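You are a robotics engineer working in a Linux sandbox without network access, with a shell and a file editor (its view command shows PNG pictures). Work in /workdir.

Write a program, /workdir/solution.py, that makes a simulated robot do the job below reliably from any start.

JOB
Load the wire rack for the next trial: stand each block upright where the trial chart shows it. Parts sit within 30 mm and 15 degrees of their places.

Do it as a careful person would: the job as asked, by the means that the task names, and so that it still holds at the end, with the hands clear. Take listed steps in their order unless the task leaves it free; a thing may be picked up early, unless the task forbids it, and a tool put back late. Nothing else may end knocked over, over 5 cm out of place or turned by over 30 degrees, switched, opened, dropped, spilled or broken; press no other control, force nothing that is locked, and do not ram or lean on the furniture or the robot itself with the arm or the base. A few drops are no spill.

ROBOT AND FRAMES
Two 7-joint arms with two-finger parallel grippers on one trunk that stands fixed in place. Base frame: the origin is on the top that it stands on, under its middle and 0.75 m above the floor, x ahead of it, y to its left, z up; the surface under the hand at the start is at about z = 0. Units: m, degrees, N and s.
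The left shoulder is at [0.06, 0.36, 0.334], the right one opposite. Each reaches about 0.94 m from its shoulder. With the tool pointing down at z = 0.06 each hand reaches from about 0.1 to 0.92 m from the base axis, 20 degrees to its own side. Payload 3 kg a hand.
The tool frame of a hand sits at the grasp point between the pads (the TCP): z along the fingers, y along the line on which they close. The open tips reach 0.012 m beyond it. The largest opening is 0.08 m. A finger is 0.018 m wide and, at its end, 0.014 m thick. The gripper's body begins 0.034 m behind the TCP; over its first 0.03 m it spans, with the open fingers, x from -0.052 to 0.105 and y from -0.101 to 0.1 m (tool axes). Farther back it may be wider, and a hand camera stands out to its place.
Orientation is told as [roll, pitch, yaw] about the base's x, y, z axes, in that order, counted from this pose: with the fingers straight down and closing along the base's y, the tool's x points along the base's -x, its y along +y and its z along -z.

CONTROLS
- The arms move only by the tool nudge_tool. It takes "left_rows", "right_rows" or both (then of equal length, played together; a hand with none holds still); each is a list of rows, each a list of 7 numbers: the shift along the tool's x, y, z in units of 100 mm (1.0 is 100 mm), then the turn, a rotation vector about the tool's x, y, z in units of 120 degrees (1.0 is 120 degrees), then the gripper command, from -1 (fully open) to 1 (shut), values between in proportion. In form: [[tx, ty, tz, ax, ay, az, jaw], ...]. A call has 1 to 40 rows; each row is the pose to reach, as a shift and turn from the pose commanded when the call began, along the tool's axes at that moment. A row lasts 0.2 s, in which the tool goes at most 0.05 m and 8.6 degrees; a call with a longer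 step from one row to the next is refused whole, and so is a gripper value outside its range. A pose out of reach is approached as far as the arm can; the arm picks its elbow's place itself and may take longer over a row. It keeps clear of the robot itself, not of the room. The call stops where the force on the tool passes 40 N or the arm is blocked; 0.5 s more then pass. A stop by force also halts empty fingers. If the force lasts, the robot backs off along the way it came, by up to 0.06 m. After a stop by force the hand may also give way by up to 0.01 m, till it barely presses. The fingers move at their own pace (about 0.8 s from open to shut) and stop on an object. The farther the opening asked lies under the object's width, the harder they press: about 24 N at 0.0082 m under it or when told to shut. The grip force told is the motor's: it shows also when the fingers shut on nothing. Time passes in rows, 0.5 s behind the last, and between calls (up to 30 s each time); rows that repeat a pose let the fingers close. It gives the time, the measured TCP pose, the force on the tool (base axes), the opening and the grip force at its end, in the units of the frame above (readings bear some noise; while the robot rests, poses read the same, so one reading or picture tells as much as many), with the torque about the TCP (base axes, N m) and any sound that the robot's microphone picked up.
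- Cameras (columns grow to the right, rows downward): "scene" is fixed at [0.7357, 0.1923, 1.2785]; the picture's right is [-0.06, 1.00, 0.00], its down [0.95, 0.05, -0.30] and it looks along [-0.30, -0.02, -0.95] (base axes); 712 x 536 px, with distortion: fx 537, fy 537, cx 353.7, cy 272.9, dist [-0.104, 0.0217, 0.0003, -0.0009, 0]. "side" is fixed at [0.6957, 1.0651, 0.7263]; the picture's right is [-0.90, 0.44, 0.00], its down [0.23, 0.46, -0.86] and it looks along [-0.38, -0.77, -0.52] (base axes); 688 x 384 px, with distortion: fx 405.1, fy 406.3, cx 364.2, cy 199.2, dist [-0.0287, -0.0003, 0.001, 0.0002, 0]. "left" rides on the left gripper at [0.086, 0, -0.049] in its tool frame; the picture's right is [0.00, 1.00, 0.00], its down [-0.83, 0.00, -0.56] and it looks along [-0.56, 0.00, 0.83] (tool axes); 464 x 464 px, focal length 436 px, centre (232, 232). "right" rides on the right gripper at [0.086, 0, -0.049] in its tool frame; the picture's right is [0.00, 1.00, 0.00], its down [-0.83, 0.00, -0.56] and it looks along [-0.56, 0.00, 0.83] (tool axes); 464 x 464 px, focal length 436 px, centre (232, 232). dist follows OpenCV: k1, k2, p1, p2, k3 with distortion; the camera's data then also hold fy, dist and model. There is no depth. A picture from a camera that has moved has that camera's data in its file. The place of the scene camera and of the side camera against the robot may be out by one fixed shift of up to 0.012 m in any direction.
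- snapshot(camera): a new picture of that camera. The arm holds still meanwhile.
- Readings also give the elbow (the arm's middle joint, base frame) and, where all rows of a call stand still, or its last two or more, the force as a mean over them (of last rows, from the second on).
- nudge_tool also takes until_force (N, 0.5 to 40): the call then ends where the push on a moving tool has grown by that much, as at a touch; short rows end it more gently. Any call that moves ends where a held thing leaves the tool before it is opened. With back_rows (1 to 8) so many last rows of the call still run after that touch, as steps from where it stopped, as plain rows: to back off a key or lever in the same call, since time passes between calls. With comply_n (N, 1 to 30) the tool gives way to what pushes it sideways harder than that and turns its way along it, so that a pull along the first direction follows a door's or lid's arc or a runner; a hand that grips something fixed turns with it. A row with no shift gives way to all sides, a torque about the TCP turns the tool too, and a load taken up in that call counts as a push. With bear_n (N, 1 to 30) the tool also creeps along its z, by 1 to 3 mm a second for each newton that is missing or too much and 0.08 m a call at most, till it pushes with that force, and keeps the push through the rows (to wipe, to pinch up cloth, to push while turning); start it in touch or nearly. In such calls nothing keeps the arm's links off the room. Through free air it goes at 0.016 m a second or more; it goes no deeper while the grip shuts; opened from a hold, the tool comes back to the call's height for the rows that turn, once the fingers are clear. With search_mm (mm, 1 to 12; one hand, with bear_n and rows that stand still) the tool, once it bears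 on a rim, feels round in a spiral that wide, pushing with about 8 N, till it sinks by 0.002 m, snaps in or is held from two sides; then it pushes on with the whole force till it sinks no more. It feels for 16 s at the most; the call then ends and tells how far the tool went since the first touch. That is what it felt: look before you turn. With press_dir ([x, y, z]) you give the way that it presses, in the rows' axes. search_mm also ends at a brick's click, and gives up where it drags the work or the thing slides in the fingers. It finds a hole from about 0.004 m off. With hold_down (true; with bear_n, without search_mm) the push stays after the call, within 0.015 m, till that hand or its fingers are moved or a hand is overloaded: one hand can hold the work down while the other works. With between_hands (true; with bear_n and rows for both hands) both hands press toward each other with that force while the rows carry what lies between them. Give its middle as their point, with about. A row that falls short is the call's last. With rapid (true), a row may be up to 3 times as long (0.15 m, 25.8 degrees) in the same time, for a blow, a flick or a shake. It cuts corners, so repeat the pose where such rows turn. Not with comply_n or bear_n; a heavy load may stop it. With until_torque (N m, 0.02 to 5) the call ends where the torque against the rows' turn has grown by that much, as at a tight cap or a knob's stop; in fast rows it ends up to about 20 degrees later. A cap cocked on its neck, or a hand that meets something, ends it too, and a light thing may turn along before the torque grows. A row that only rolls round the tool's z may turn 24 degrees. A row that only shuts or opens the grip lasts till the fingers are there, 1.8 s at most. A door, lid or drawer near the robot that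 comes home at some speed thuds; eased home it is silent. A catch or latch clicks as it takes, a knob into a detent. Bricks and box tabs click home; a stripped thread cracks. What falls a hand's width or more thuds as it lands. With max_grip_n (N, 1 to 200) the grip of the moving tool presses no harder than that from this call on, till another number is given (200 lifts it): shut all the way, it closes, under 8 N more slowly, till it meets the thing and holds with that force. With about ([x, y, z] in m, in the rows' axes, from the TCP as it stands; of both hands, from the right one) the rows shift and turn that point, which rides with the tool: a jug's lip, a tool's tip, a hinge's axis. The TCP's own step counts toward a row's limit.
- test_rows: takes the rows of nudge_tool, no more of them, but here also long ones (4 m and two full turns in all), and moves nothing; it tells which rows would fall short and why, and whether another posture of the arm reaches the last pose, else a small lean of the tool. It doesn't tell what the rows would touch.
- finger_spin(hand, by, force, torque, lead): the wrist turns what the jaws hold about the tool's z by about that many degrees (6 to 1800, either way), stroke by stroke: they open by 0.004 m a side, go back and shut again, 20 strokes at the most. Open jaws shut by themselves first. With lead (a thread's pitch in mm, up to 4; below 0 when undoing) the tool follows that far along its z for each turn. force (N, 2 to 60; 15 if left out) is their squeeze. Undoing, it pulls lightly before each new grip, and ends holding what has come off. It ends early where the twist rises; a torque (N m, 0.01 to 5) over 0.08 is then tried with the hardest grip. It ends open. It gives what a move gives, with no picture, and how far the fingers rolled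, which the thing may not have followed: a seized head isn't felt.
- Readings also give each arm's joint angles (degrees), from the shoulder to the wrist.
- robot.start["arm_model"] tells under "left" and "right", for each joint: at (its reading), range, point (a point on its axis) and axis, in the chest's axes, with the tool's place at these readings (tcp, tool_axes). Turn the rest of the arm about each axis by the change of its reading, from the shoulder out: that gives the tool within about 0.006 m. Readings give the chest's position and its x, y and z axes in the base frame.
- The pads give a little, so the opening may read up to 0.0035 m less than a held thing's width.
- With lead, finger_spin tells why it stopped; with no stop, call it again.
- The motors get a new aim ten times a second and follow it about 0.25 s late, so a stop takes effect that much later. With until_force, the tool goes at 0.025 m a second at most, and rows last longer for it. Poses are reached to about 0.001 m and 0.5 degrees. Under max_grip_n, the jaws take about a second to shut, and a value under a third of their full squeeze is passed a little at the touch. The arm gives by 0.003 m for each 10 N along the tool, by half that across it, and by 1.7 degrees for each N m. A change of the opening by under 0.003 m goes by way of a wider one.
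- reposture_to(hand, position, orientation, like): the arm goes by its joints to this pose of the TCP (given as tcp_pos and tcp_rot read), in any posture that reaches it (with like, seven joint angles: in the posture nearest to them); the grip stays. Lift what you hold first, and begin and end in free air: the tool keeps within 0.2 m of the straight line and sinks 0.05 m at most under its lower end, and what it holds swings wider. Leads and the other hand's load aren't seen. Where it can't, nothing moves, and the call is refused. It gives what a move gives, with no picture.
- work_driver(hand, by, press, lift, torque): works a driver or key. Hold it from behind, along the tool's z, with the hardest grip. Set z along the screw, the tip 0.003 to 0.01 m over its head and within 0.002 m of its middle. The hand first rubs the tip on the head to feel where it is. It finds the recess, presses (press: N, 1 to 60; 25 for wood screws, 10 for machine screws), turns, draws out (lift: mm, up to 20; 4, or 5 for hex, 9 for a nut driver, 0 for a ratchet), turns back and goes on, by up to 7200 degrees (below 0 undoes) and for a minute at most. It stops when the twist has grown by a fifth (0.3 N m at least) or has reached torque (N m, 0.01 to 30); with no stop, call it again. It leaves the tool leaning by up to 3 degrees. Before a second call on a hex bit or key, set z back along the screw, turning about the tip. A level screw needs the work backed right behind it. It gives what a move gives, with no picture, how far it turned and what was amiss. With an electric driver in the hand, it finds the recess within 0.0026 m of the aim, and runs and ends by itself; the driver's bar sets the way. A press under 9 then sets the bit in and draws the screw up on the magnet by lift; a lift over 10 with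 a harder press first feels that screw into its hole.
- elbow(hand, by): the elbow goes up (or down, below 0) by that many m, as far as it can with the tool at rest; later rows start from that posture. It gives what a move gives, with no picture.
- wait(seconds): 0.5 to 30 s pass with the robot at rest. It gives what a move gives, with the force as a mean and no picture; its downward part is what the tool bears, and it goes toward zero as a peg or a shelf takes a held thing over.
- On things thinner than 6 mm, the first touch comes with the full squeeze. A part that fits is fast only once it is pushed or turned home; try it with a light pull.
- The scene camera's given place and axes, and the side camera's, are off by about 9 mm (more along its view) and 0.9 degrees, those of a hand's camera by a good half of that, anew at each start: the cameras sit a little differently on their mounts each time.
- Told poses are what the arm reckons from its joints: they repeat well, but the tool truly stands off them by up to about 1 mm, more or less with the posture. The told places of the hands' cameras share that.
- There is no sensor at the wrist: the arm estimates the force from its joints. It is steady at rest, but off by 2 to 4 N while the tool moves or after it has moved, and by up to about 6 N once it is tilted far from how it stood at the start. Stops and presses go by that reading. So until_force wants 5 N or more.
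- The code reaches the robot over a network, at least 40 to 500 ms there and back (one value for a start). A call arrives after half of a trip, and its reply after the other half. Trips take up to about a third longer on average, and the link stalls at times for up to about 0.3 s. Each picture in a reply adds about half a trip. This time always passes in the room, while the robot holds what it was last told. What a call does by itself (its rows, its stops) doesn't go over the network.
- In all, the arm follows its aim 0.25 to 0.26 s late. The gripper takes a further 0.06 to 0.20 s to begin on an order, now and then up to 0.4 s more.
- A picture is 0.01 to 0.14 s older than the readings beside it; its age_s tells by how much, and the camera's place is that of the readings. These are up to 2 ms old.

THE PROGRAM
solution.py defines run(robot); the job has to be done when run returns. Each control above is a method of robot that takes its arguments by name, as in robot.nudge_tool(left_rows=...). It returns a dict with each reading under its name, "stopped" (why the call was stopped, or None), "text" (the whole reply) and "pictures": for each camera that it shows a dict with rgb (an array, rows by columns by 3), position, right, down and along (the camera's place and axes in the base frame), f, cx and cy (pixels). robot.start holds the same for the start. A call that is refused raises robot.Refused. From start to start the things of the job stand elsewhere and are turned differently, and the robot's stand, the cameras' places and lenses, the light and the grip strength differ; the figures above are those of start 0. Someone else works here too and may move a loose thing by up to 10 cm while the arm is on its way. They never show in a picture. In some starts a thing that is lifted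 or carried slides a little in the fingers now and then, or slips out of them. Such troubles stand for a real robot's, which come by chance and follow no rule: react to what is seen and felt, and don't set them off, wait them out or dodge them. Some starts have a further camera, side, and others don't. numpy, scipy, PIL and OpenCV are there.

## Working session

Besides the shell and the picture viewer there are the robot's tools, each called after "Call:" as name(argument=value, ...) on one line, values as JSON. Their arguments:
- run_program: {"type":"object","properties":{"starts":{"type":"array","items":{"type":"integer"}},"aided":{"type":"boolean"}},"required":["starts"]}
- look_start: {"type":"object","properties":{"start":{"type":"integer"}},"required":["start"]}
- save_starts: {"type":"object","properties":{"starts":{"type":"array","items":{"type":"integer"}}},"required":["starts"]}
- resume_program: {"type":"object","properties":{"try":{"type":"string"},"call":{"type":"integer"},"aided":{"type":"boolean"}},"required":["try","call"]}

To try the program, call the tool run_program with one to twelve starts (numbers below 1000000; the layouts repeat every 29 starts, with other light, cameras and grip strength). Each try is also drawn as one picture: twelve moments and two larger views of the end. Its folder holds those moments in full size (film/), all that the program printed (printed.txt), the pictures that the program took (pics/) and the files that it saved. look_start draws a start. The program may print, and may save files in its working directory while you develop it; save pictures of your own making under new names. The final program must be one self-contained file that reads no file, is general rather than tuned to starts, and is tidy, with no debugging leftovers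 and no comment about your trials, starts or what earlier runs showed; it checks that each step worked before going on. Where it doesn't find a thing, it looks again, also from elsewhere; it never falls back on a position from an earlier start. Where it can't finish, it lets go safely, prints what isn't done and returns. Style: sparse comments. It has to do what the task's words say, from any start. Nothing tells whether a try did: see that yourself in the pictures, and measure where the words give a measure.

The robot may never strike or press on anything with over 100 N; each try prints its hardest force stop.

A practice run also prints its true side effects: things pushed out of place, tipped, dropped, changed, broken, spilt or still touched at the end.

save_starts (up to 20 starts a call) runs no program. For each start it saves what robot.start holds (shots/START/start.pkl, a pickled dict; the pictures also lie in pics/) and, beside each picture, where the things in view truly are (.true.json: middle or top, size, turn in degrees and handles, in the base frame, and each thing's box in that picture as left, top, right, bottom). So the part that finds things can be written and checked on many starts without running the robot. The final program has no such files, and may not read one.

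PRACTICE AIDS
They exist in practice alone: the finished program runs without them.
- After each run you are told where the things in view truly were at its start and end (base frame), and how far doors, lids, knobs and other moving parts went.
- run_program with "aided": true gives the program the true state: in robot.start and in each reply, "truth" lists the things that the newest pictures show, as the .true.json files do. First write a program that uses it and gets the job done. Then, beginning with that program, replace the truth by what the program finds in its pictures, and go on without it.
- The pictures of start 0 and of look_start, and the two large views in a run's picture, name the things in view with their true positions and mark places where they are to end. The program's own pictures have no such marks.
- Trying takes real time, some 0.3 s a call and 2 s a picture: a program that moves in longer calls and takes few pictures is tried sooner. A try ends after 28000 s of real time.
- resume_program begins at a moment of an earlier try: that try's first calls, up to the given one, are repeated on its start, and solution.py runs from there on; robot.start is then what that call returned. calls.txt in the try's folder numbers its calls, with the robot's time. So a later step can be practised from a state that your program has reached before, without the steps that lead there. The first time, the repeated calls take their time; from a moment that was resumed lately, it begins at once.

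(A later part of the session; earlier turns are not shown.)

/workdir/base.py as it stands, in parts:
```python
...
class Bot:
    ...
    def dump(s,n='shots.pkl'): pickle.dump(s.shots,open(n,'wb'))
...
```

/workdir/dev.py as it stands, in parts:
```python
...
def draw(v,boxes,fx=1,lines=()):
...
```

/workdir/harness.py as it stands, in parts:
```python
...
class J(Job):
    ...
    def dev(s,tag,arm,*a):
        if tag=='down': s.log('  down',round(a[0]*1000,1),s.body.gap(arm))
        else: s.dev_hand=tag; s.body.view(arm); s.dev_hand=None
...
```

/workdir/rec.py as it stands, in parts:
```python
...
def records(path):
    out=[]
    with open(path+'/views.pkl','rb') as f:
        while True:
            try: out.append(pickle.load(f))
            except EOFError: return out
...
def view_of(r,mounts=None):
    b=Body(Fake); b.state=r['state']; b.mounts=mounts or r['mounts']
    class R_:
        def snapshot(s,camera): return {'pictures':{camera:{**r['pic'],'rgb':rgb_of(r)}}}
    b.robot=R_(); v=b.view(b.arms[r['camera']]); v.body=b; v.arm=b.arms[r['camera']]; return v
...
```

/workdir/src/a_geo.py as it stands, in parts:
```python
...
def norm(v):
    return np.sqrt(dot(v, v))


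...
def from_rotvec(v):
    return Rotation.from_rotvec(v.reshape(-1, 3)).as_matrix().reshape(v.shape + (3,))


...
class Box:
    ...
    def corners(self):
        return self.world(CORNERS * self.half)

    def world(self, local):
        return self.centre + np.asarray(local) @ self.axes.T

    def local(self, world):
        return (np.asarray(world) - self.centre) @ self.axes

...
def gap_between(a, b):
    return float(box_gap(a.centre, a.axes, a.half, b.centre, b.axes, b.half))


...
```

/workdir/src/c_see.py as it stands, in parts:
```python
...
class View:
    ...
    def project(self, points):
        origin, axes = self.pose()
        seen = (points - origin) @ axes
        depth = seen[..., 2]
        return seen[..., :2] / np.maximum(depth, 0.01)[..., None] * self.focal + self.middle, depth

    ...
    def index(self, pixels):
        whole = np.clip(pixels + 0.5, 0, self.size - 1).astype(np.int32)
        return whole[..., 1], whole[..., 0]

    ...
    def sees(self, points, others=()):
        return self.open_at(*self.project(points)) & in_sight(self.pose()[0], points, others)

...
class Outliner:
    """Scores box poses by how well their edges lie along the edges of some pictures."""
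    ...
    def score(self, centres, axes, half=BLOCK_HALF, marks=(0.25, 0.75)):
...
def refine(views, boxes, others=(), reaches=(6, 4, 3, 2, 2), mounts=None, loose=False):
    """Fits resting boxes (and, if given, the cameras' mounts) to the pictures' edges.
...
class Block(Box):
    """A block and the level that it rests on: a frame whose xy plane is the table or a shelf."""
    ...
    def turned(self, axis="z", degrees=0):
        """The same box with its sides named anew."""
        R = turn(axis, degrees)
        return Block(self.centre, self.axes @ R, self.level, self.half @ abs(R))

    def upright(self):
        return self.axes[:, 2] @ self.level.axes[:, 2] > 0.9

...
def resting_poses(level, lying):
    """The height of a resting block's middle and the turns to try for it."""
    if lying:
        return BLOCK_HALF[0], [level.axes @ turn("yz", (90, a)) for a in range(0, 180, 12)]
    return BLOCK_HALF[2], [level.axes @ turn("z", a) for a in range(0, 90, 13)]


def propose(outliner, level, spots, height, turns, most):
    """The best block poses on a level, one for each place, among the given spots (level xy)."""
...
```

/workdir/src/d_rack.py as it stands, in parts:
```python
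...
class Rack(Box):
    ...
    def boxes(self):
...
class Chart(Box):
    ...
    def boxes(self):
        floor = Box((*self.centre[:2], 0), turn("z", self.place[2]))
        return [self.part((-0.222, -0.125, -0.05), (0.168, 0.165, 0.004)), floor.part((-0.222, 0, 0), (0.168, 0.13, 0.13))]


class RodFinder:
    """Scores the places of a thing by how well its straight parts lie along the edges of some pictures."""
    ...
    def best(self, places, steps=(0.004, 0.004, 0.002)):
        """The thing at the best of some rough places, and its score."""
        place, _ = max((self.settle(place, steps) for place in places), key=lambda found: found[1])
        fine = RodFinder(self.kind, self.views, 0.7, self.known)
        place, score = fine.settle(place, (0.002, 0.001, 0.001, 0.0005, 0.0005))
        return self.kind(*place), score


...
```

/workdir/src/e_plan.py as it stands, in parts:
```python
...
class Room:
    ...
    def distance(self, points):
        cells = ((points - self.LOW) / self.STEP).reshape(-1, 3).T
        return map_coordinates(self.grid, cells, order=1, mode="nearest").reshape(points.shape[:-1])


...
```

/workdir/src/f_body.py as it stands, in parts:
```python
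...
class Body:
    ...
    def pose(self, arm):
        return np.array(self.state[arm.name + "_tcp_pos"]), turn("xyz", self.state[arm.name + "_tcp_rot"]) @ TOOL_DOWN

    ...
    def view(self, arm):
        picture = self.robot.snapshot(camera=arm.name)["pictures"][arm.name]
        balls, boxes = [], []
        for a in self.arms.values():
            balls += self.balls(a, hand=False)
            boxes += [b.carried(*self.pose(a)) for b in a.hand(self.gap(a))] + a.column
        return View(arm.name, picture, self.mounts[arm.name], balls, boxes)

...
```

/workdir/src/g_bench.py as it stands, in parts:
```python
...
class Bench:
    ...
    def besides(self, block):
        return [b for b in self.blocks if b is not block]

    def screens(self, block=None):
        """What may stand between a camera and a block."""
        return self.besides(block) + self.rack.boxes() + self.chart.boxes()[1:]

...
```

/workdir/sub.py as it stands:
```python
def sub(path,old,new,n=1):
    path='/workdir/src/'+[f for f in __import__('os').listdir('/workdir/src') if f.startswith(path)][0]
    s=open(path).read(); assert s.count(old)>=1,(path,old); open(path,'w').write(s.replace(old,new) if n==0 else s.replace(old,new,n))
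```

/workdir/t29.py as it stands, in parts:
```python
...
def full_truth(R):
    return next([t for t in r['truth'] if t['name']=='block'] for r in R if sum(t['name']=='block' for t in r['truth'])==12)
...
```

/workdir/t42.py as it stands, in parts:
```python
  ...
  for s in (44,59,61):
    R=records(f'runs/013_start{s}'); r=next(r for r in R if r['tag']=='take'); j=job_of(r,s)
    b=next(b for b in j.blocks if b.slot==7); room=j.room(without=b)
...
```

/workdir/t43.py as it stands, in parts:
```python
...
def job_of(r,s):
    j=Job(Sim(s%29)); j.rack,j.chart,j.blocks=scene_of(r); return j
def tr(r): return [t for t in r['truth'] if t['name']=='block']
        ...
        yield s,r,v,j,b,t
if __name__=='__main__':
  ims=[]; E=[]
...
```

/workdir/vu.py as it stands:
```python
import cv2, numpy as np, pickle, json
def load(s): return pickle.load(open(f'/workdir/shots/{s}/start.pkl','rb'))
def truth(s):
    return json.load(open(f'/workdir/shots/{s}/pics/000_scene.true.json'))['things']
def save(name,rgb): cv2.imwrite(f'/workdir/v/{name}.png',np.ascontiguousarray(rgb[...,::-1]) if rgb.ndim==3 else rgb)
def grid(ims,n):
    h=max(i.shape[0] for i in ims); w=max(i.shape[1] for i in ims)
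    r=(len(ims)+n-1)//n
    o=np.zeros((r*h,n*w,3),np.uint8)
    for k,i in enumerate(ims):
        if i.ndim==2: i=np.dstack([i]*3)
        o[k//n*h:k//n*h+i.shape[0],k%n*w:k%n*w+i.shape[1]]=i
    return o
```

View /workdir/v/a.png

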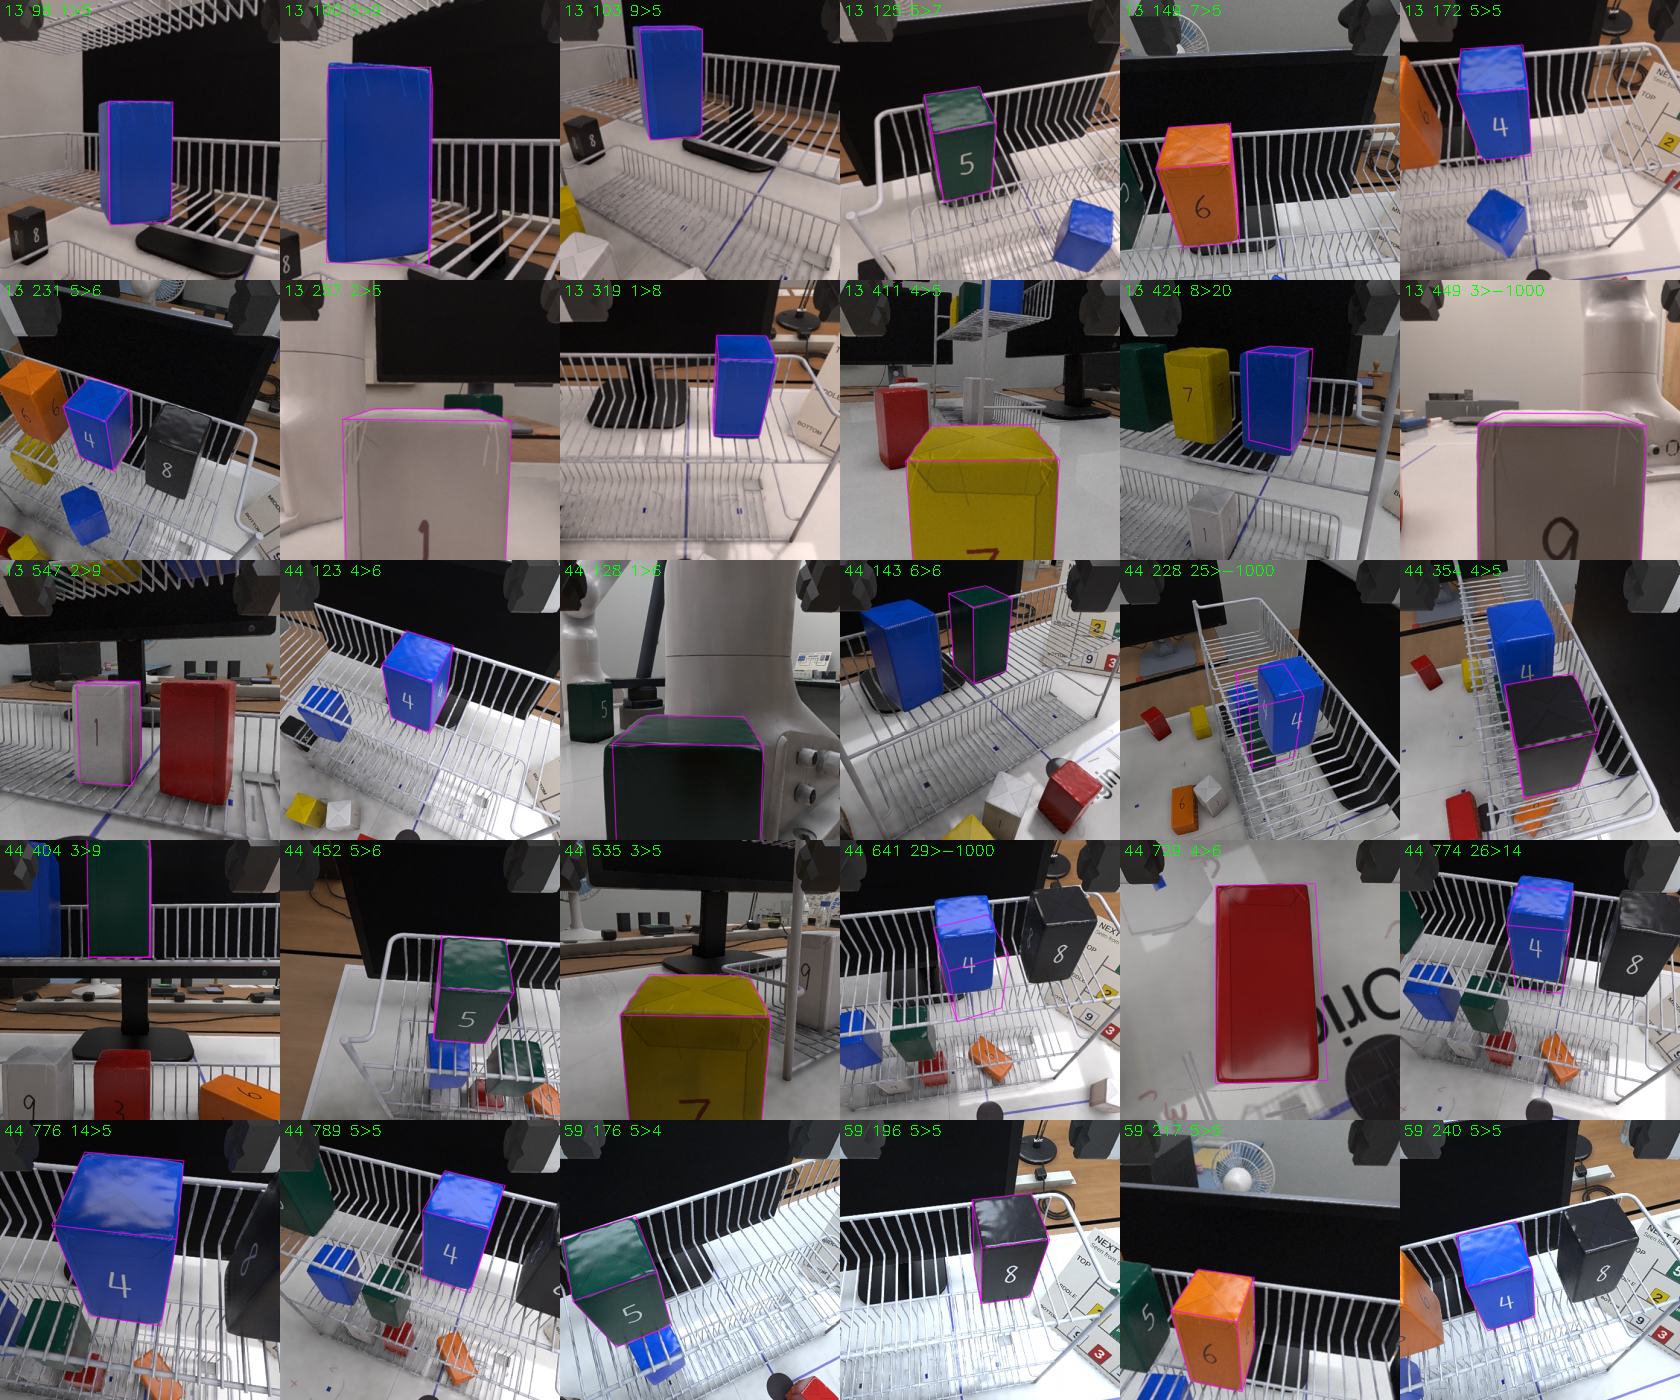

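```bash
cd /workdir && cat > t44.py <<'E'
from t43 import *
def tblock(t,rack):
    c=np.array(t['centre']); lv=TABLE if c[2]<0.1 and rack.distance(c)>0 else min(rack.shelves,key=lambda s:abs(s.local(c)[2]-0.04))
    return c,lv
if __name__=='__main__':
  ims=[]
  for s,a,b in ((13,451,515),(61,504,570),(44,543,607),(59,99,153)):
    R=[r for r in records(f'runs/013_start{s}') if a<r['n']<=b+8]; V=[view_of(r) for r in R if r['n']<=b]
    print(s,[(r['n'],r['tag'][:5],len(r['blocks'])) for r in R])
    j=job_of(R[-1],s); last=min(R,key=lambda r:len(r['blocks'])); new=[x for x in j.blocks if x.slot not in [y[3] for y in last['blocks']] or all(norm(x.centre-y[0])>0.01 for y in last['blocks'])]
    for x in new[:2]:
        out=[]
        for v,r in zip(V,R):
            f,sh=refine([v],[x.turned()],j.screens(x))
            if sh[0]>0.3:
                out.append(f"{r['n']}:{f[0]:.2f}/{sh[0]:.1f}")
                u=v.project(x.centre)[0]; im=cv2.getRectSubPix(draw(v,[]),(140,140),u); ims.append(cv2.putText(im[::-1,::-1].copy(),f"{s} {r['n']} {f[0]:.2f}",(3,12),0,0.4,(0,255,0),1))
        print('  ',x.slot,x.centre.round(3),x.upright(),' '.join(out))
  save('a',grid(ims[:60],10))
E
OMP_NUM_THREADS=1 python t44.py
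```

```text
13 [(453, 'views', 11), (455, 'views', 11), (457, 'views', 11), (459, 'shelf', 11), (462, 'shelf', 11), (464, 'shelf', 11), (466, 'shelf', 11), (468, 'shelf', 11), (470, 'shelf', 11), (472, 'shelf', 11), (474, 'shelf', 11), (476, 'overv', 11), (478, 'overv', 11), (480, 'overv', 11), (482, 'overv', 11), (487, 'overv', 11), (489, 'overv', 11), (491, 'overv', 11), (494, 'overv', 11), (496, 'overv', 11), (498, 'overv', 11), (500, 'overv', 11), (504, 'overv', 11), (508, 'overv', 11), (510, 'overv', 11), (515, 'inspe', 12), (522, 'take', 12)]
   3 [ 0.515 -0.094  0.467] True 466:0.73/0.5 474:0.80/0.5 498:0.73/0.3
   8 [ 0.208 -0.07   0.051] True 453:0.67/1.1 455:0.77/1.1 457:0.65/1.1 478:0.81/1.1 489:0.83/1.1 496:0.86/0.7 500:0.82/0.7 504:0.75/1.1 508:0.82/1.1 515:0.88/1.1
61 [(506, 'views', 12), (508, 'views', 12), (510, 'views', 12), (512, 'shelf', 12), (514, 'shelf', 12), (517, 'shelf', 12), (519, 'shelf', 12), (521, 'shelf', 11), (523, 'shelf', 11), (525, 'shelf', 11), (527, 'shelf', 11), (530, 'overv', 11), (532, 'overv', 11), (534, 'overv', 11), (536, 'overv', 11), (541, 'overv', 11), (543, 'overv', 11), (545, 'overv', 11), (548, 'overv', 11), (550, 'overv', 11), (552, 'overv', 11), (554, 'overv', 11), (560, 'overv', 11), (562, 'overv', 11), (565, 'overv', 11), (570, 'inspe', 12), (576, 'take', 12), (578, 'take', 12)]
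   10 [0.208 0.001 0.05 ] True 506:0.79/1.1 508:0.53/1.0 510:0.71/1.1 532:0.61/1.1 534:0.70/0.5 543:0.68/1.1 550:0.82/1.1 560:0.81/1.0 562:0.71/1.1 570:0.92/1.1
44 [(545, 'views', 11), (547, 'views', 11), (549, 'views', 11), (551, 'shelf', 11), (554, 'shelf', 11), (556, 'shelf', 11), (558, 'shelf', 11), (560, 'shelf', 11), (562, 'shelf', 11), (564, 'shelf', 11), (566, 'shelf', 11), (568, 'overv', 11), (570, 'overv', 11), (572, 'overv', 11), (574, 'overv', 11), (576, 'overv', 11), (580, 'overv', 11), (582, 'overv', 11), (585, 'overv', 11), (587, 'overv', 11), (589, 'overv', 11), (591, 'overv', 11), (596, 'overv', 11), (598, 'overv', 11), (602, 'overv', 11), (607, 'inspe', 12), (610, 'take', 12), (612, 'take', 12), (615, 'take', 11)]
   6 [0.277 0.246 0.025] False 545:0.95/1.0 547:0.95/1.0 549:0.96/1.0 570:0.97/0.7 574:0.98/0.9 576:0.73/0.7 580:0.91/1.0 582:0.93/0.8 598:0.87/0.8 607:0.96/0.6
59 [(102, 'shelf', 11), (106, 'shelf', 11), (108, 'shelf', 11), (110, 'shelf', 11), (112, 'shelf', 11), (114, 'shelf', 11), (116, 'shelf', 11), (118, 'shelf', 11), (120, 'overv', 11), (122, 'overv', 11), (124, 'overv', 11), (126, 'overv', 11), (131, 'overv', 11), (133, 'overv', 11), (135, 'overv', 11), (139, 'overv', 11), (141, 'overv', 11), (143, 'overv', 11), (145, 'overv', 11), (147, 'overv', 11), (150, 'overv', 11), (153, 'inspe', 12), (160, 'take', 12)]
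   5 [0.233 0.374 0.053] True 120:0.82/1.1 122:0.86/1.1 124:0.80/0.4 131:0.99/0.7 133:0.94/1.1 135:0.99/1.0 147:0.96/0.9 153:0.86/1.1
```

View /workdir/v/a.png

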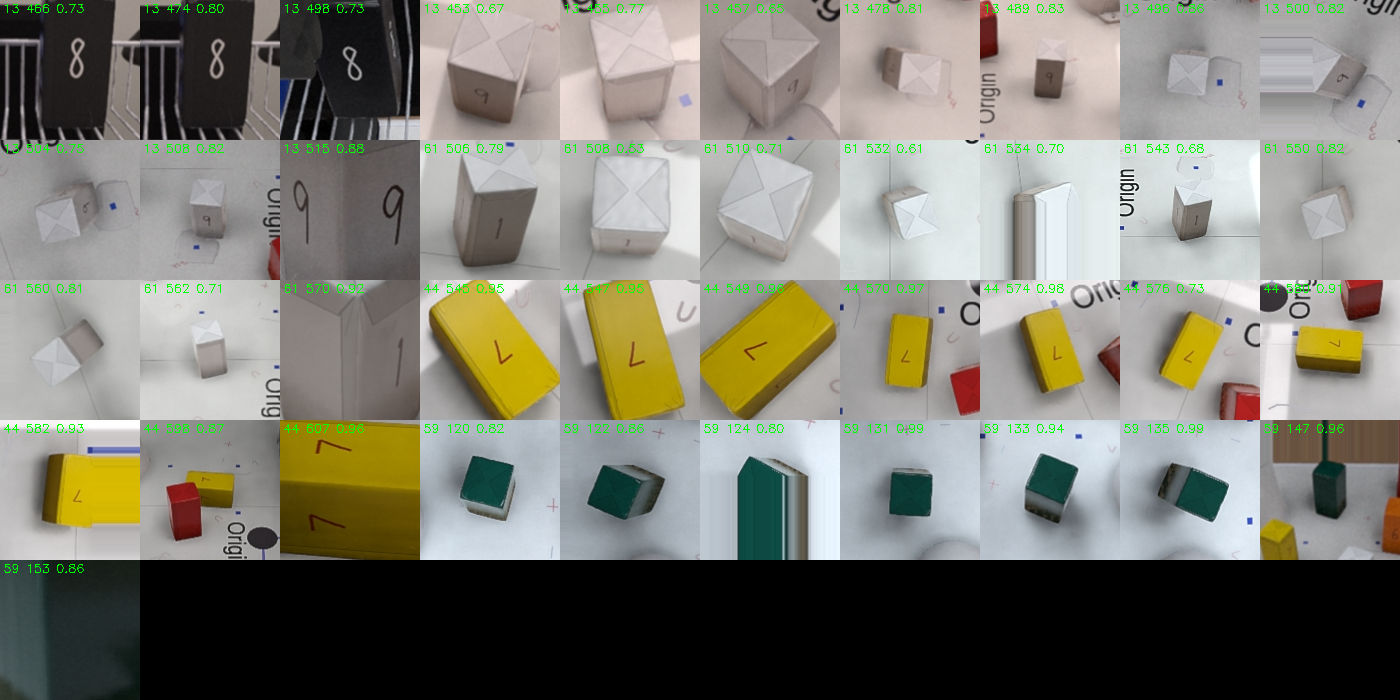

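```bash
cd /workdir && cat > t45.py <<'E'
from t43 import *
for s,a,b,c in ((13,451,466,(0.208,-0.07)),(61,504,519,(0.208,0.001)),(44,543,558,(0.277,0.246))):
    A=records(f'runs/013_start{s}'); R=[r for r in A if a<r['n']<=b]; V=[view_of(r) for r in R]
    j=job_of(next(r for r in A if r['n']>b),s); print(s,len(j.blocks),min(norm(x.centre[:2]-c) for x in j.blocks))
    for VV in (V,V[:3]):
      t=time.time(); o=Outliner(VV,lambda view: 1.3 / max(view.origin[2], 0.25),j.blocks)
      P=propose(o,TABLE,TABLE_SPOTS,*resting_poses(TABLE,s==44),30); t=time.time()-t
      for k,p in enumerate(P):
        d=norm(p.centre[:2]-c); sc=o.score(p.centre[None],p.axes)[0]
        if d<0.04 or k<3:
            f,sh=refine(VV,[p],j.blocks); print('   ',k,f'{d*1000:.0f} {sc:.2f} -> {norm(p.centre[:2]-c)*1000:.0f} {f[0]:.2f} {sh[0]:.1f}',p.centre.round(2),round(t,1))
E
OMP_NUM_THREADS=1 python t45.py
```

```text
13 11 0.1759065246756297
    0 181 0.48 -> 175 0.41 1.7 [ 0.34 -0.18  0.05] 1.1
    1 5 0.39 -> 3 0.63 3.2 [ 0.2  -0.07  0.05] 1.1
    2 318 0.36 -> 319 0.54 1.2 [ 0.52 -0.    0.05] 1.1
    0 175 0.47 -> 173 0.54 1.2 [ 0.34 -0.18  0.05] 0.5
    1 5 0.39 -> 3 0.63 3.2 [ 0.2  -0.07  0.05] 0.5
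    2 319 0.33 -> 319 0.80 0.0 [0.52 0.01 0.05] 0.5
61 11 0.29685284304825327
    0 300 0.50 -> 304 0.40 2.1 [0.51 0.04 0.05] 1.4
    1 384 0.44 -> 386 0.19 1.7 [0.45 0.3  0.05] 1.4
    2 337 0.41 -> 339 0.47 0.7 [ 0.51 -0.15  0.05] 1.4
    5 2 0.37 -> 0 0.60 3.1 [0.21 0.   0.05] 1.4
    0 384 0.48 -> 390 0.00 0.0 [0.46 0.3  0.05] 0.8
    1 300 0.42 -> 305 0.48 0.4 [0.51 0.04 0.05] 0.8
    2 336 0.37 -> 340 0.33 0.1 [0.51 0.15 0.05] 0.8
    3 2 0.37 -> 0 0.60 3.1 [0.21 0.   0.05] 0.8
44 11 0.11216672214923493
    0 279 0.50 -> 287 0.49 0.8 [0.53 0.1  0.03] 2.9
    1 4 0.47 -> 2 0.53 2.9 [0.28 0.24 0.03] 2.9
    2 255 0.36 -> 256 0.47 1.8 [0.53 0.24 0.03] 2.9
    28 38 0.23 -> 38 0.42 3.1 [0.3  0.22 0.03] 2.9
    0 279 0.50 -> 283 0.37 0.8 [0.52 0.11 0.03] 1.5
    1 4 0.47 -> 2 0.53 2.9 [0.28 0.24 0.03] 1.5
    2 248 0.38 -> 248 0.59 2.0 [0.53 0.25 0.03] 1.5
    21 38 0.23 -> 38 0.42 3.1 [0.3  0.22 0.03] 1.5
```

```bash
cd /workdir && cat > t46.py <<'E'
from t43 import *
for s in (13,44,59,61):
    A=records(f'runs/013_start{s}'); k=next(i for i,r in enumerate(A) if r['tag']=='take'); j=job_of(A[k],s); T=full_truth(A) if 0 else None
    R=A[:k]
    if s==59: R=[r for r in R if r['n']>100]
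    m={a:b.copy() for a,b in A[k]['mounts'].items()}; V=[view_of(r,m) for r in R]
    C={}
    for r in A[:k+1]:
        for t in tr(r): C[tuple(t['size'])+(round(t['centre'][1],1),)]=t['centre']
    C=np.array(list(C.values()))
    def rep(tag):
        E=np.array([b.centre-C[norm(C-b.centre).argmin()] for b in j.blocks])*1000
        close=[v for v,r in zip(V,R) if r['tag']=='inspect']
        f,sh=refine(close,[b.turned() for b in j.blocks],j.rack.boxes(),(2,))
        print(s,tag,'rms',np.sqrt((E**2).mean(0)).round(1),'mean',E.mean(0).round(1),'found close',np.sort(f).round(2),(np.r_[m['left'],m['right']]*1000).round(1))
    rep('before'); t=time.time()
    refine(V,j.blocks,j.rack.boxes(),(3,2,2),mounts=m); rep(f'after {time.time()-t:.0f}s')
    print('   ',{b.slot:(b.half*2000).round().astype(int).tolist() for b in sorted(j.blocks,key=lambda b:b.slot)})
E
OMP_NUM_THREADS=1 python t46.py
```

```text
13 before rms [1.1 0.7 1.1] mean [ 1.  -0.5 -0.9] found close [0.51 0.52 0.54 0.55 0.56 0.57 0.58 0.59 0.6  0.62 0.63 0.64] [ 4.5  1.7  9.4  6.7 -3.9 -2.6  0.5  1.7 -4.5  2.2  8.4  2.1]
13 after 0s rms [0.9 0.8 1.4] mean [ 0.7 -0.4 -1.2] found close [0.52 0.58 0.64 0.67 0.68 0.68 0.68 0.72 0.73 0.78 0.78 0.78] [ 4.5 -0.2  9.6  4.2 -4.2 -2.5 -0.3  0.1 -3.8  0.5  9.9  2.8]
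    {0: [53, 52, 101], 1: [53, 53, 99], 2: [53, 54, 101], 3: [52, 53, 101], 4: [55, 54, 98], 5: [57, 55, 103], 6: [53, 51, 103], 7: [57, 55, 106], 8: [54, 55, 103], 9: [54, 52, 99], 10: [53, 54, 101], 11: [57, 50, 103]}
44 before rms [1.3 0.4 1.1] mean [ 1.2 -0.2 -1. ] found close [0.58 0.59 0.61 0.63 0.63 0.65 0.65 0.68 0.68 0.68 0.72 0.72] [-3.9  1.8  7.2 -2.2  2.3 -4.7 -1.2 -1.3 -1.1  6.   2.   3.1]
44 after 0s rms [1.  0.5 1. ] mean [ 0.9  0.1 -1. ] found close [0.69 0.77 0.81 0.82 0.83 0.85 0.85 0.85 0.86 0.87 0.91 0.94] [-3.   0.7  7.5 -3.4  1.3 -4.6 -0.3 -3.8 -0.9  3.2  1.4  3.6]
    {0: [53, 53, 102], 1: [53, 53, 101], 2: [53, 54, 102], 3: [53, 53, 101], 4: [54, 55, 99], 5: [56, 55, 105], 6: [53, 51, 103], 7: [56, 58, 105], 8: [53, 54, 102], 9: [52, 54, 98], 10: [53, 53, 100], 11: [57, 50, 103]}
59 before rms [1.  1.3 1.4] mean [-0.6  0.9 -1.2] found close [0.   0.   0.   0.   0.   0.   0.   0.   0.   0.   0.66 0.68] [-1.  -1.6  5.6  5.7 -2.7 -1.3 -0.7  2.7  7.9 -8.7 -6.2 -5. ]
59 after 0s rms [0.9 0.9 1.2] mean [-0.7  0.7 -1. ] found close [0.   0.   0.   0.   0.   0.   0.   0.   0.   0.   0.72 0.8 ] [-1.2 -2.9  5.7  3.7 -2.4 -1.  -0.1  2.9  7.9 -8.9 -6.7 -5.7]
    {0: [53, 53, 101], 1: [53, 54, 102], 2: [53, 53, 102], 3: [53, 54, 102], 4: [53, 54, 98], 5: [56, 57, 106], 6: [53, 51, 101], 7: [56, 58, 108], 8: [54, 54, 102], 9: [52, 54, 99], 10: [53, 53, 100], 11: [57, 50, 103]}
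61 before rms [46.7  6.4  1.3] mean [ 0.8  0.3 -1.1] found close [0.48 0.55 0.57 0.59 0.59 0.6  0.62 0.68 0.68 0.69 0.69 0.76] [-1.5 -7.   4.1 -0.4 -2.8  0.9  3.9 -4.2 -4.5  0.3  9.4 12.1]
61 after 0s rms [46.7  6.4  1.5] mean [ 0.5  0.3 -1.3] found close [0.57 0.73 0.74 0.76 0.79 0.81 0.83 0.84 0.87 0.9  0.9  0.91] [-1.9 -9.5  4.3 -3.6 -2.2  1.1  3.7 -5.9 -3.7 -1.7  9.9 12.1]
    {0: [53, 54, 101], 1: [54, 54, 102], 2: [53, 53, 102], 3: [54, 53, 103], 4: [55, 53, 98], 5: [56, 57, 104], 6: [51, 53, 101], 7: [56, 57, 106], 8: [54, 54, 102], 9: [54, 52, 99], 10: [53, 53, 99], 11: [56, 50, 103]}
```

```bash
cd /workdir && cat > t47.py <<'E'
from t43 import *
def good_mounts(A,s):
    k=next(i for i,r in enumerate(A) if r['tag']=='take'); j=job_of(A[k],s); R=[r for r in A[:k] if s!=59 or r['tag']!='overview' or r['n']>100]
    m={a:b.copy() for a,b in A[k]['mounts'].items()}; refine([view_of(r,m) for r in R],j.blocks,j.rack.boxes(),(3,2,2),mounts=m); return m,{b.slot:b.half for b in j.blocks}
def groups(A):
    G=[]; 
    for i,r in enumerate(A):
        if 'review' in r['callers'] and 'search' not in r['callers'] and r['tag'] in('views_round','shelf_views'):
            if G and G[-1][-1]==i-1 and sum(A[k]['tag']=='shelf_views' for k in G[-1])<4: G[-1].append(i)
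            else: G.append([i])
    return G
if __name__=='__main__':
  for s in (13,44,59,61):
    A=records(f'runs/013_start{s}'); print(s,[(A[g[0]]['n'],len(g)) for g in groups(A)])
  A=records('runs/013_start44'); 
  for t in tr(A[groups(A)[-1][-1]])+tr(A[groups(A)[3][1]]): print(t)
E
OMP_NUM_THREADS=1 python t47.py
```

```text
13 [(287, 7), (453, 7), (647, 4)]
44 [(158, 7), (199, 7), (232, 7), (288, 7), (319, 7), (470, 7), (545, 7), (621, 7), (645, 7), (684, 7), (764, 4), (791, 4), (799, 4), (807, 4)]
59 [(102, 4), (407, 4), (441, 4), (449, 4), (462, 6), (476, 4)]
61 [(431, 7), (457, 7), (506, 7), (593, 4), (601, 4), (609, 4), (617, 4)]
{'name': 'block', 'centre': [0.533, 0.35, 0.469], 'size': [0.055, 0.055, 0.103], 'yaw': -89.0, 'tilt': 4, 'foot_top_z': [0.416, 0.522]}
{'name': 'block', 'centre': [0.512, 0.107, 0.033], 'size': [0.055, 0.055, 0.103], 'yaw': -47.0, 'tilt': 93, 'foot_top_z': [0.002, 0.064]}
{'name': 'block', 'centre': [0.533, 0.15, 0.469], 'size': [0.055, 0.055, 0.103], 'yaw': 1.0, 'tilt': 4, 'foot_top_z': [0.416, 0.522]}
{'name': 'block', 'centre': [0.538, 0.049, 0.469], 'size': [0.055, 0.055, 0.103], 'yaw': -90.0, 'tilt': 4, 'foot_top_z': [0.416, 0.522]}
{'name': 'block', 'centre': [0.281, -0.122, 0.05], 'size': [0.056, 0.058, 0.1], 'yaw': -168.0, 'tilt': 0, 'foot_top_z': [0.0, 0.1]}
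{'name': 'block', 'centre': [0.517, 0.248, 0.265], 'size': [0.058, 0.057, 0.107], 'yaw': 179.0, 'tilt': 4, 'foot_top_z': [0.209, 0.32]}
{'name': 'block', 'centre': [0.276, 0.247, 0.026], 'size': [0.055, 0.052, 0.105], 'yaw': 84.0, 'tilt': 90, 'foot_top_z': [0.0, 0.052]}
{'name': 'block', 'centre': [0.52, 0.35, 0.265], 'size': [0.058, 0.059, 0.108], 'yaw': 8.0, 'tilt': 4, 'foot_top_z': [0.209, 0.321]}
{'name': 'block', 'centre': [0.5, 0.337, 0.058], 'size': [0.055, 0.055, 0.103], 'yaw': -89.0, 'tilt': 4, 'foot_top_z': [0.005, 0.111]}
{'name': 'block', 'centre': [0.502, 0.247, 0.056], 'size': [0.056, 0.053, 0.099], 'yaw': -90.0, 'tilt': 4, 'foot_top_z': [0.005, 0.107]}
{'name': 'block', 'centre': [0.388, -0.151, 0.051], 'size': [0.054, 0.054, 0.101], 'yaw': 65.0, 'tilt': 0, 'foot_top_z': [0.0, 0.101]}
{'name': 'block', 'centre': [0.194, 0.117, 0.052], 'size': [0.059, 0.051, 0.104], 'yaw': -43.0, 'tilt': 0, 'foot_top_z': [0.0, 0.104]}
{'name': 'block', 'centre': [0.116, 0.047, 0.052], 'size': [0.055, 0.055, 0.103], 'yaw': 37.0, 'tilt': 0, 'foot_top_z': [0.0, 0.103]}
{'name': 'block', 'centre': [0.512, 0.107, 0.033], 'size': [0.055, 0.055, 0.103], 'yaw': -47.0, 'tilt': 93, 'foot_top_z': [0.002, 0.064]}
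{'name': 'block', 'centre': [0.537, 0.15, 0.469], 'size': [0.055, 0.055, 0.103], 'yaw': 1.0, 'tilt': 4, 'foot_top_z': [0.416, 0.522]}
{'name': 'block', 'centre': [0.498, 0.52, 0.052], 'size': [0.055, 0.055, 0.103], 'yaw': 90.0, 'tilt': 0, 'foot_top_z': [0.0, 0.103]}
{'name': 'block', 'centre': [0.313, -0.022, 0.05], 'size': [0.056, 0.058, 0.1], 'yaw': -177.0, 'tilt': 0, 'foot_top_z': [0.0, 0.1]}
{'name': 'block', 'centre': [0.517, 0.248, 0.265], 'size': [0.058, 0.057, 0.107], 'yaw': 179.0, 'tilt': 4, 'foot_top_z': [0.209, 0.32]}
{'name': 'block', 'centre': [0.4, 0.571, 0.028], 'size': [0.055, 0.052, 0.105], 'yaw': -11.0, 'tilt': 90, 'foot_top_z': [0.0, 0.055]}
{'name': 'block', 'centre': [0.52, 0.35, 0.265], 'size': [0.058, 0.059, 0.108], 'yaw': 8.0, 'tilt': 4, 'foot_top_z': [0.209, 0.321]}
{'name': 'block', 'centre': [0.183, -0.093, 0.052], 'size': [0.055, 0.055, 0.103], 'yaw': 145.0, 'tilt': 0, 'foot_top_z': [0.0, 0.103]}
{'name': 'block', 'centre': [0.263, 0.598, 0.05], 'size': [0.056, 0.053, 0.099], 'yaw': 117.0, 'tilt': 0, 'foot_top_z': [0.0, 0.099]}
{'name': 'block', 'centre': [0.388, -0.151, 0.051], 'size': [0.054, 0.054, 0.101], 'yaw': 65.0, 'tilt': 0, 'foot_top_z': [0.0, 0.101]}
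{'name': 'block', 'centre': [0.343, 0.127, 0.026], 'size': [0.059, 0.051, 0.104], 'yaw': -175.0, 'tilt': 90, 'foot_top_z': [0.0, 0.051]}
```

```bash
cd /workdir && python - <<'E'
from sub import sub
sub('d_rack','FLOORS = (0.174,','FLOORS = (0.177,')
E
cat > t48.py <<'E'
from t47 import *
def pack(b,j): return (b.centre,b.axes,b.half,b.slot,-1 if b.level is TABLE else j.rack.shelves.index(b.level))
def load_group(s,A,g,m):
    nxt=next((r for r in A[g[-1]+1:] if 'review' not in r['callers'] or r['tag']=='shelf_views' and 'search' not in r['callers']),A[g[-1]])
    j=job_of(nxt,s); V=[view_of(A[i],m) for i in g]; return j,V
if __name__=='__main__':
  D=[]
  for s in (13,44,59,61):
    A=records(f'runs/013_start{s}'); m,halves=good_mounts(A,s)
    for g in groups(A)[:9]:
        j,V=load_group(s,A,g,m); C=np.unique([t['centre'] for i in g for t in tr(A[i])],axis=0)
        rack,sc=RodFinder(Rack,V,1.8,j.blocks).best([j.rack.place])
        true=[]
        for b in j.blocks:
            if b.slot is None: continue
            c=C[norm(C-b.centre).argmin()]
            if norm(c-b.centre)<0.035: b.centre=c-0.001*UP; b.half=halves[b.slot]; true.append(b)
        o=Outliner(V,lambda view: 1.3 / max(view.origin[2], 0.25),j.blocks)
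        false=[b for level in [TABLE]+j.rack.shelves for lying in (0,1) for b in propose(o,level,TABLE_SPOTS if level is TABLE else SHELF_SPOTS,*resting_poses(level,lying),8 if level is TABLE else 4) if norm(C-b.centre).min()>0.02]
        D.append((s,g,m,[pack(b,j) for b in j.blocks],[j.blocks.index(b) for b in true],[pack(b,j) for b in false],j.rack.place,j.chart.place,C)); print(s,A[g[0]]['n'],len(true),len(false),round(sc,2),(rack.place-j.rack.place).round(4),flush=True)
  pickle.dump(D,open('t48.pkl','wb'))
E
OMP_NUM_THREADS=1 python t48.py
```

```text
13 287 12 31 0.67 [-0.001   0.0005 -0.125 ]
13 453 12 28 0.62 [ 0.     -0.0015  0.5   ]
13 647 12 26 0.61 [ 0.001  -0.0005  0.375 ]
44 158 12 31 0.64 [-0.0005  0.0005  0.    ]
44 199 12 29 0.68 [-0.0005  0.0005  0.    ]
44 232 12 31 0.64 [-0.0005  0.      0.    ]
44 288 12 31 0.68 [-0.0005  0.      0.    ]
44 319 12 33 0.67 [-0.001  0.001 -0.125]
44 470 12 26 0.68 [-0.0005  0.0005 -0.125 ]
44 545 12 28 0.66 [-0.0005  0.0005 -0.125 ]
44 621 12 25 0.67 [-0.0005  0.0005  0.    ]
44 645 12 29 0.65 [-0.001   0.0005 -0.125 ]
59 102 12 35 0.65 [-0.0005  0.0005  0.    ]
59 407 12 28 0.66 [-0.0005  0.      0.    ]
59 441 12 26 0.65 [-0.0015  0.0015 -0.75  ]
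59 449 12 25 0.66 [-0.0005  0.      0.    ]
59 462 12 25 0.66 [-0.0005  0.0005 -0.125 ]
59 476 12 26 0.63 [-0.002  0.002 -1.   ]
61 431 12 25 0.63 [-0.0005 -0.0005  0.    ]
61 457 12 26 0.62 [-0.001  -0.0005  0.    ]
61 506 12 26 0.63 [-0.001   0.0005  0.    ]
61 593 12 25 0.65 [-0.0015  0.0015 -0.5   ]
61 601 12 25 0.68 [-0.001  0.001 -0.375]
61 609 12 25 0.68 [-0.0005  0.0005 -0.125 ]
61 617 12 25 0.68 [-0.0005 -0.0005  0.125 ]
```

```bash
cd /workdir && python - <<'E'
from sub import sub
sub('c_see','scale = np.maximum(view.focal[0] / depth / 1100, 1)','scale = np.maximum(view.focal[0] / depth * EDGE_UNIT, 1)')
sub('c_see','MOUNT_PLAY =','EDGE_UNIT = 0.0009\nMOUNT_PLAY =')
E
cat > t49.py <<'E'
from t48 import *
import dev
def unpack(p,rack):
    b=Block(p[0],p[1],TABLE if p[4]<0 else rack.shelves[p[4]],p[2]); b.slot=p[3]; return b
def clutter(views,t,others):
    g=np.linspace(-0.8,0.8,7); vals=[]
    for v in views:
        eye=t.local(v.pose()[0])
        for k in range(3):
            if abs(eye[k])>t.half[k]+0.25*norm(eye):
                pts=t.world(np.array([np.roll((np.sign(eye[k]),a,b),k) for a in g for b in g])*t.half)
                vals.append(v.grain[v.index(v.project(pts[v.sees(pts,others)])[0])][:,2])
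    vals=np.concatenate(vals+[np.zeros(0)]); return vals.mean() if len(vals)>10 else 0
def dataset(step=1):
    cache={}
    for s,g,m,B,true,false,rp,cp,C in pickle.load(open('t48.pkl','rb'))[::step]:
        A=cache.get(s) or records(f'runs/013_start{s}'); cache={s:A}
        j=Job(Sim(s%29)); j.rack,j.chart=Rack(*rp),Chart(*cp); j.blocks=[unpack(p,j.rack) for p in B]
        yield s,A[g[0]]['n'],j,[view_of(A[i],m) for i in g],[j.blocks[i] for i in true],[unpack(p,j.rack) for p in false],C
if __name__=='__main__':
  out={}
  for s,n,j,V,true,false,C in dataset():
    for U,reaches,scr in ((0.0009,(6,4,3,2,2),0),(0.0014,(6,4,3,2,2),0),(0.0014,(6,4,3,2,2),1),(0.002,(5,4,3,2,2),1)):
        dev.EDGE_UNIT=U; rs=np.random.default_rng(1)
        for b in true+false:
            ok=b in true; t=b.turned(); others=j.screens(b) if scr else j.besides(b)
            if ok: t=Block(b.centre+b.level.axes[:,:2]@rs.uniform(-0.0035,0.0035,2),from_rotvec(np.radians(rs.uniform(-6,6))*b.level.axes[:,2])@b.axes,b.level)
            f,sh=refine(V,[t],others,reaches)
            if ok or all(gap_between(t,o)>-0.005 for o in j.blocks) and norm(C-t.centre).min()>0.015:
                out.setdefault((U,scr),[]).append((ok,f[0],sh[0],clutter(V,t,j.screens(b)),norm(t.centre-b.centre),-1 if b.slot is None else b.slot,b.level is TABLE,s,n,min(gap_between(t,o) for o in j.rack.boxes())))
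  pickle.dump(out,open('t49.pkl','wb'))
  for k,o in out.items():
    o=np.array(o,float); r=o[:,1]*o[:,2]/(o[:,2]+0.15); T=(o[:,0]>0)&(o[:,2]>0.9); F=o[:,0]==0
    print(k,T.sum(),F.sum(),'true',np.percentile(r[T],[0,2,5,10,25,50]).round(2),'false',np.percentile(r[F],[50,90,98,100]).round(2),'err',np.percentile(o[T,4]*1000,[50,90,100]).round(1),'clutter',np.percentile(o[T,3],[50,90,98,100]).round(2),np.percentile(o[F&(r>0.5),3],[0,10,25,50]).round(2))
E
time OMP_NUM_THREADS=1 python t49.py
```

```text
(0.0009, 0) 238 328 true [0.45 0.52 0.59 0.64 0.7  0.78] false [0.35 0.46 0.55 0.63] err [ 1.8  5.3 17.6] clutter [0.59 0.74 0.8  0.85] [0.   0.   0.36 0.41]
(0.0014, 0) 237 328 true [0.37 0.46 0.52 0.59 0.73 0.8 ] false [0.34 0.48 0.56 0.63] err [ 1.8  4.8 15.6] clutter [0.59 0.74 0.8  0.86] [0.   0.34 0.39 0.49]
(0.0014, 1) 184 324 true [0.43 0.48 0.57 0.67 0.73 0.79] false [0.27 0.41 0.55 0.62] err [ 2.1  5.6 18.9] clutter [0.6  0.74 0.81 0.86] [0.33 0.37 0.61 0.68]
(0.002, 1) 185 332 true [0.46 0.48 0.54 0.62 0.68 0.76] false [0.29 0.44 0.57 0.7 ] err [ 2.3  6.4 16.5] clutter [0.6  0.74 0.82 0.87] [0.23 0.32 0.48 0.66]
real	1m27.114s
user	1m26.786s
sys	0m0.300s
```

```bash
cd /workdir && cat > t50.py <<'E'
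from t49 import *
o=np.array(pickle.load(open('t49.pkl','rb'))[(0.0009,0)],float); r=o[:,1]*o[:,2]/(o[:,2]+0.15); T=(o[:,0]>0)&(o[:,2]>0.9)
for sl in range(12):
    print(sl,[np.percentile(r[T&(o[:,5]==sl)&(o[:,6]==tb)],[0,50]).round(2) if (T&(o[:,5]==sl)&(o[:,6]==tb)).any() else None for tb in (1,0)])
worst=[(int(o[i,7]),int(o[i,8]),int(o[i,5]),r[i]) for i in np.flatnonzero(T)[np.argsort(r[T])[:14]]]; ims=[]
dev.EDGE_UNIT=0.0009
for s,n,j,V,true,false,C in dataset():
    for w in worst:
        if w[:2]==(s,n):
            b=next(b for b in true if b.slot==w[2]); t=b.turned(); f,sh=refine(V,[t],j.besides(b))
            for v in sorted(V,key=lambda v:-v.sees(b.corners(),j.besides(b)).mean())[:3]:
                z=0.06*3.2/(0.06*436/norm(v.origin-b.centre))*330
                im=cv2.getRectSubPix(draw(v,[t],z),(230,230),(v.project(b.centre)[0]+0.5)*z-0.5)
                ims.append(cv2.putText(im[::-1,::-1].copy(),f"{s} {n} {w[3]:.2f} {f[0]:.2f}",(3,12),0,0.45,(0,255,0),1))
save('a',grid(ims[:42],6))
E
OMP_NUM_THREADS=1 python t50.py
```

```text
0 [None, array([0.6 , 0.67])]
1 [array([0.68, 0.74]), array([0.75, 0.81])]
2 [None, array([0.66, 0.77])]
3 [array([0.84, 0.84]), array([0.62, 0.75])]
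4 [array([0.88, 0.9 ]), array([0.59, 0.74])]
5 [None, array([0.62, 0.79])]
6 [array([0.72, 0.82]), array([0.69, 0.75])]
7 [None, array([0.57, 0.75])]
8 [array([0.64, 0.73]), array([0.54, 0.72])]
9 [array([0.84, 0.86]), array([0.72, 0.83])]
10 [array([0.65, 0.74]), array([0.45, 0.55])]
11 [array([0.48, 0.78]), array([0.58, 0.79])]
```

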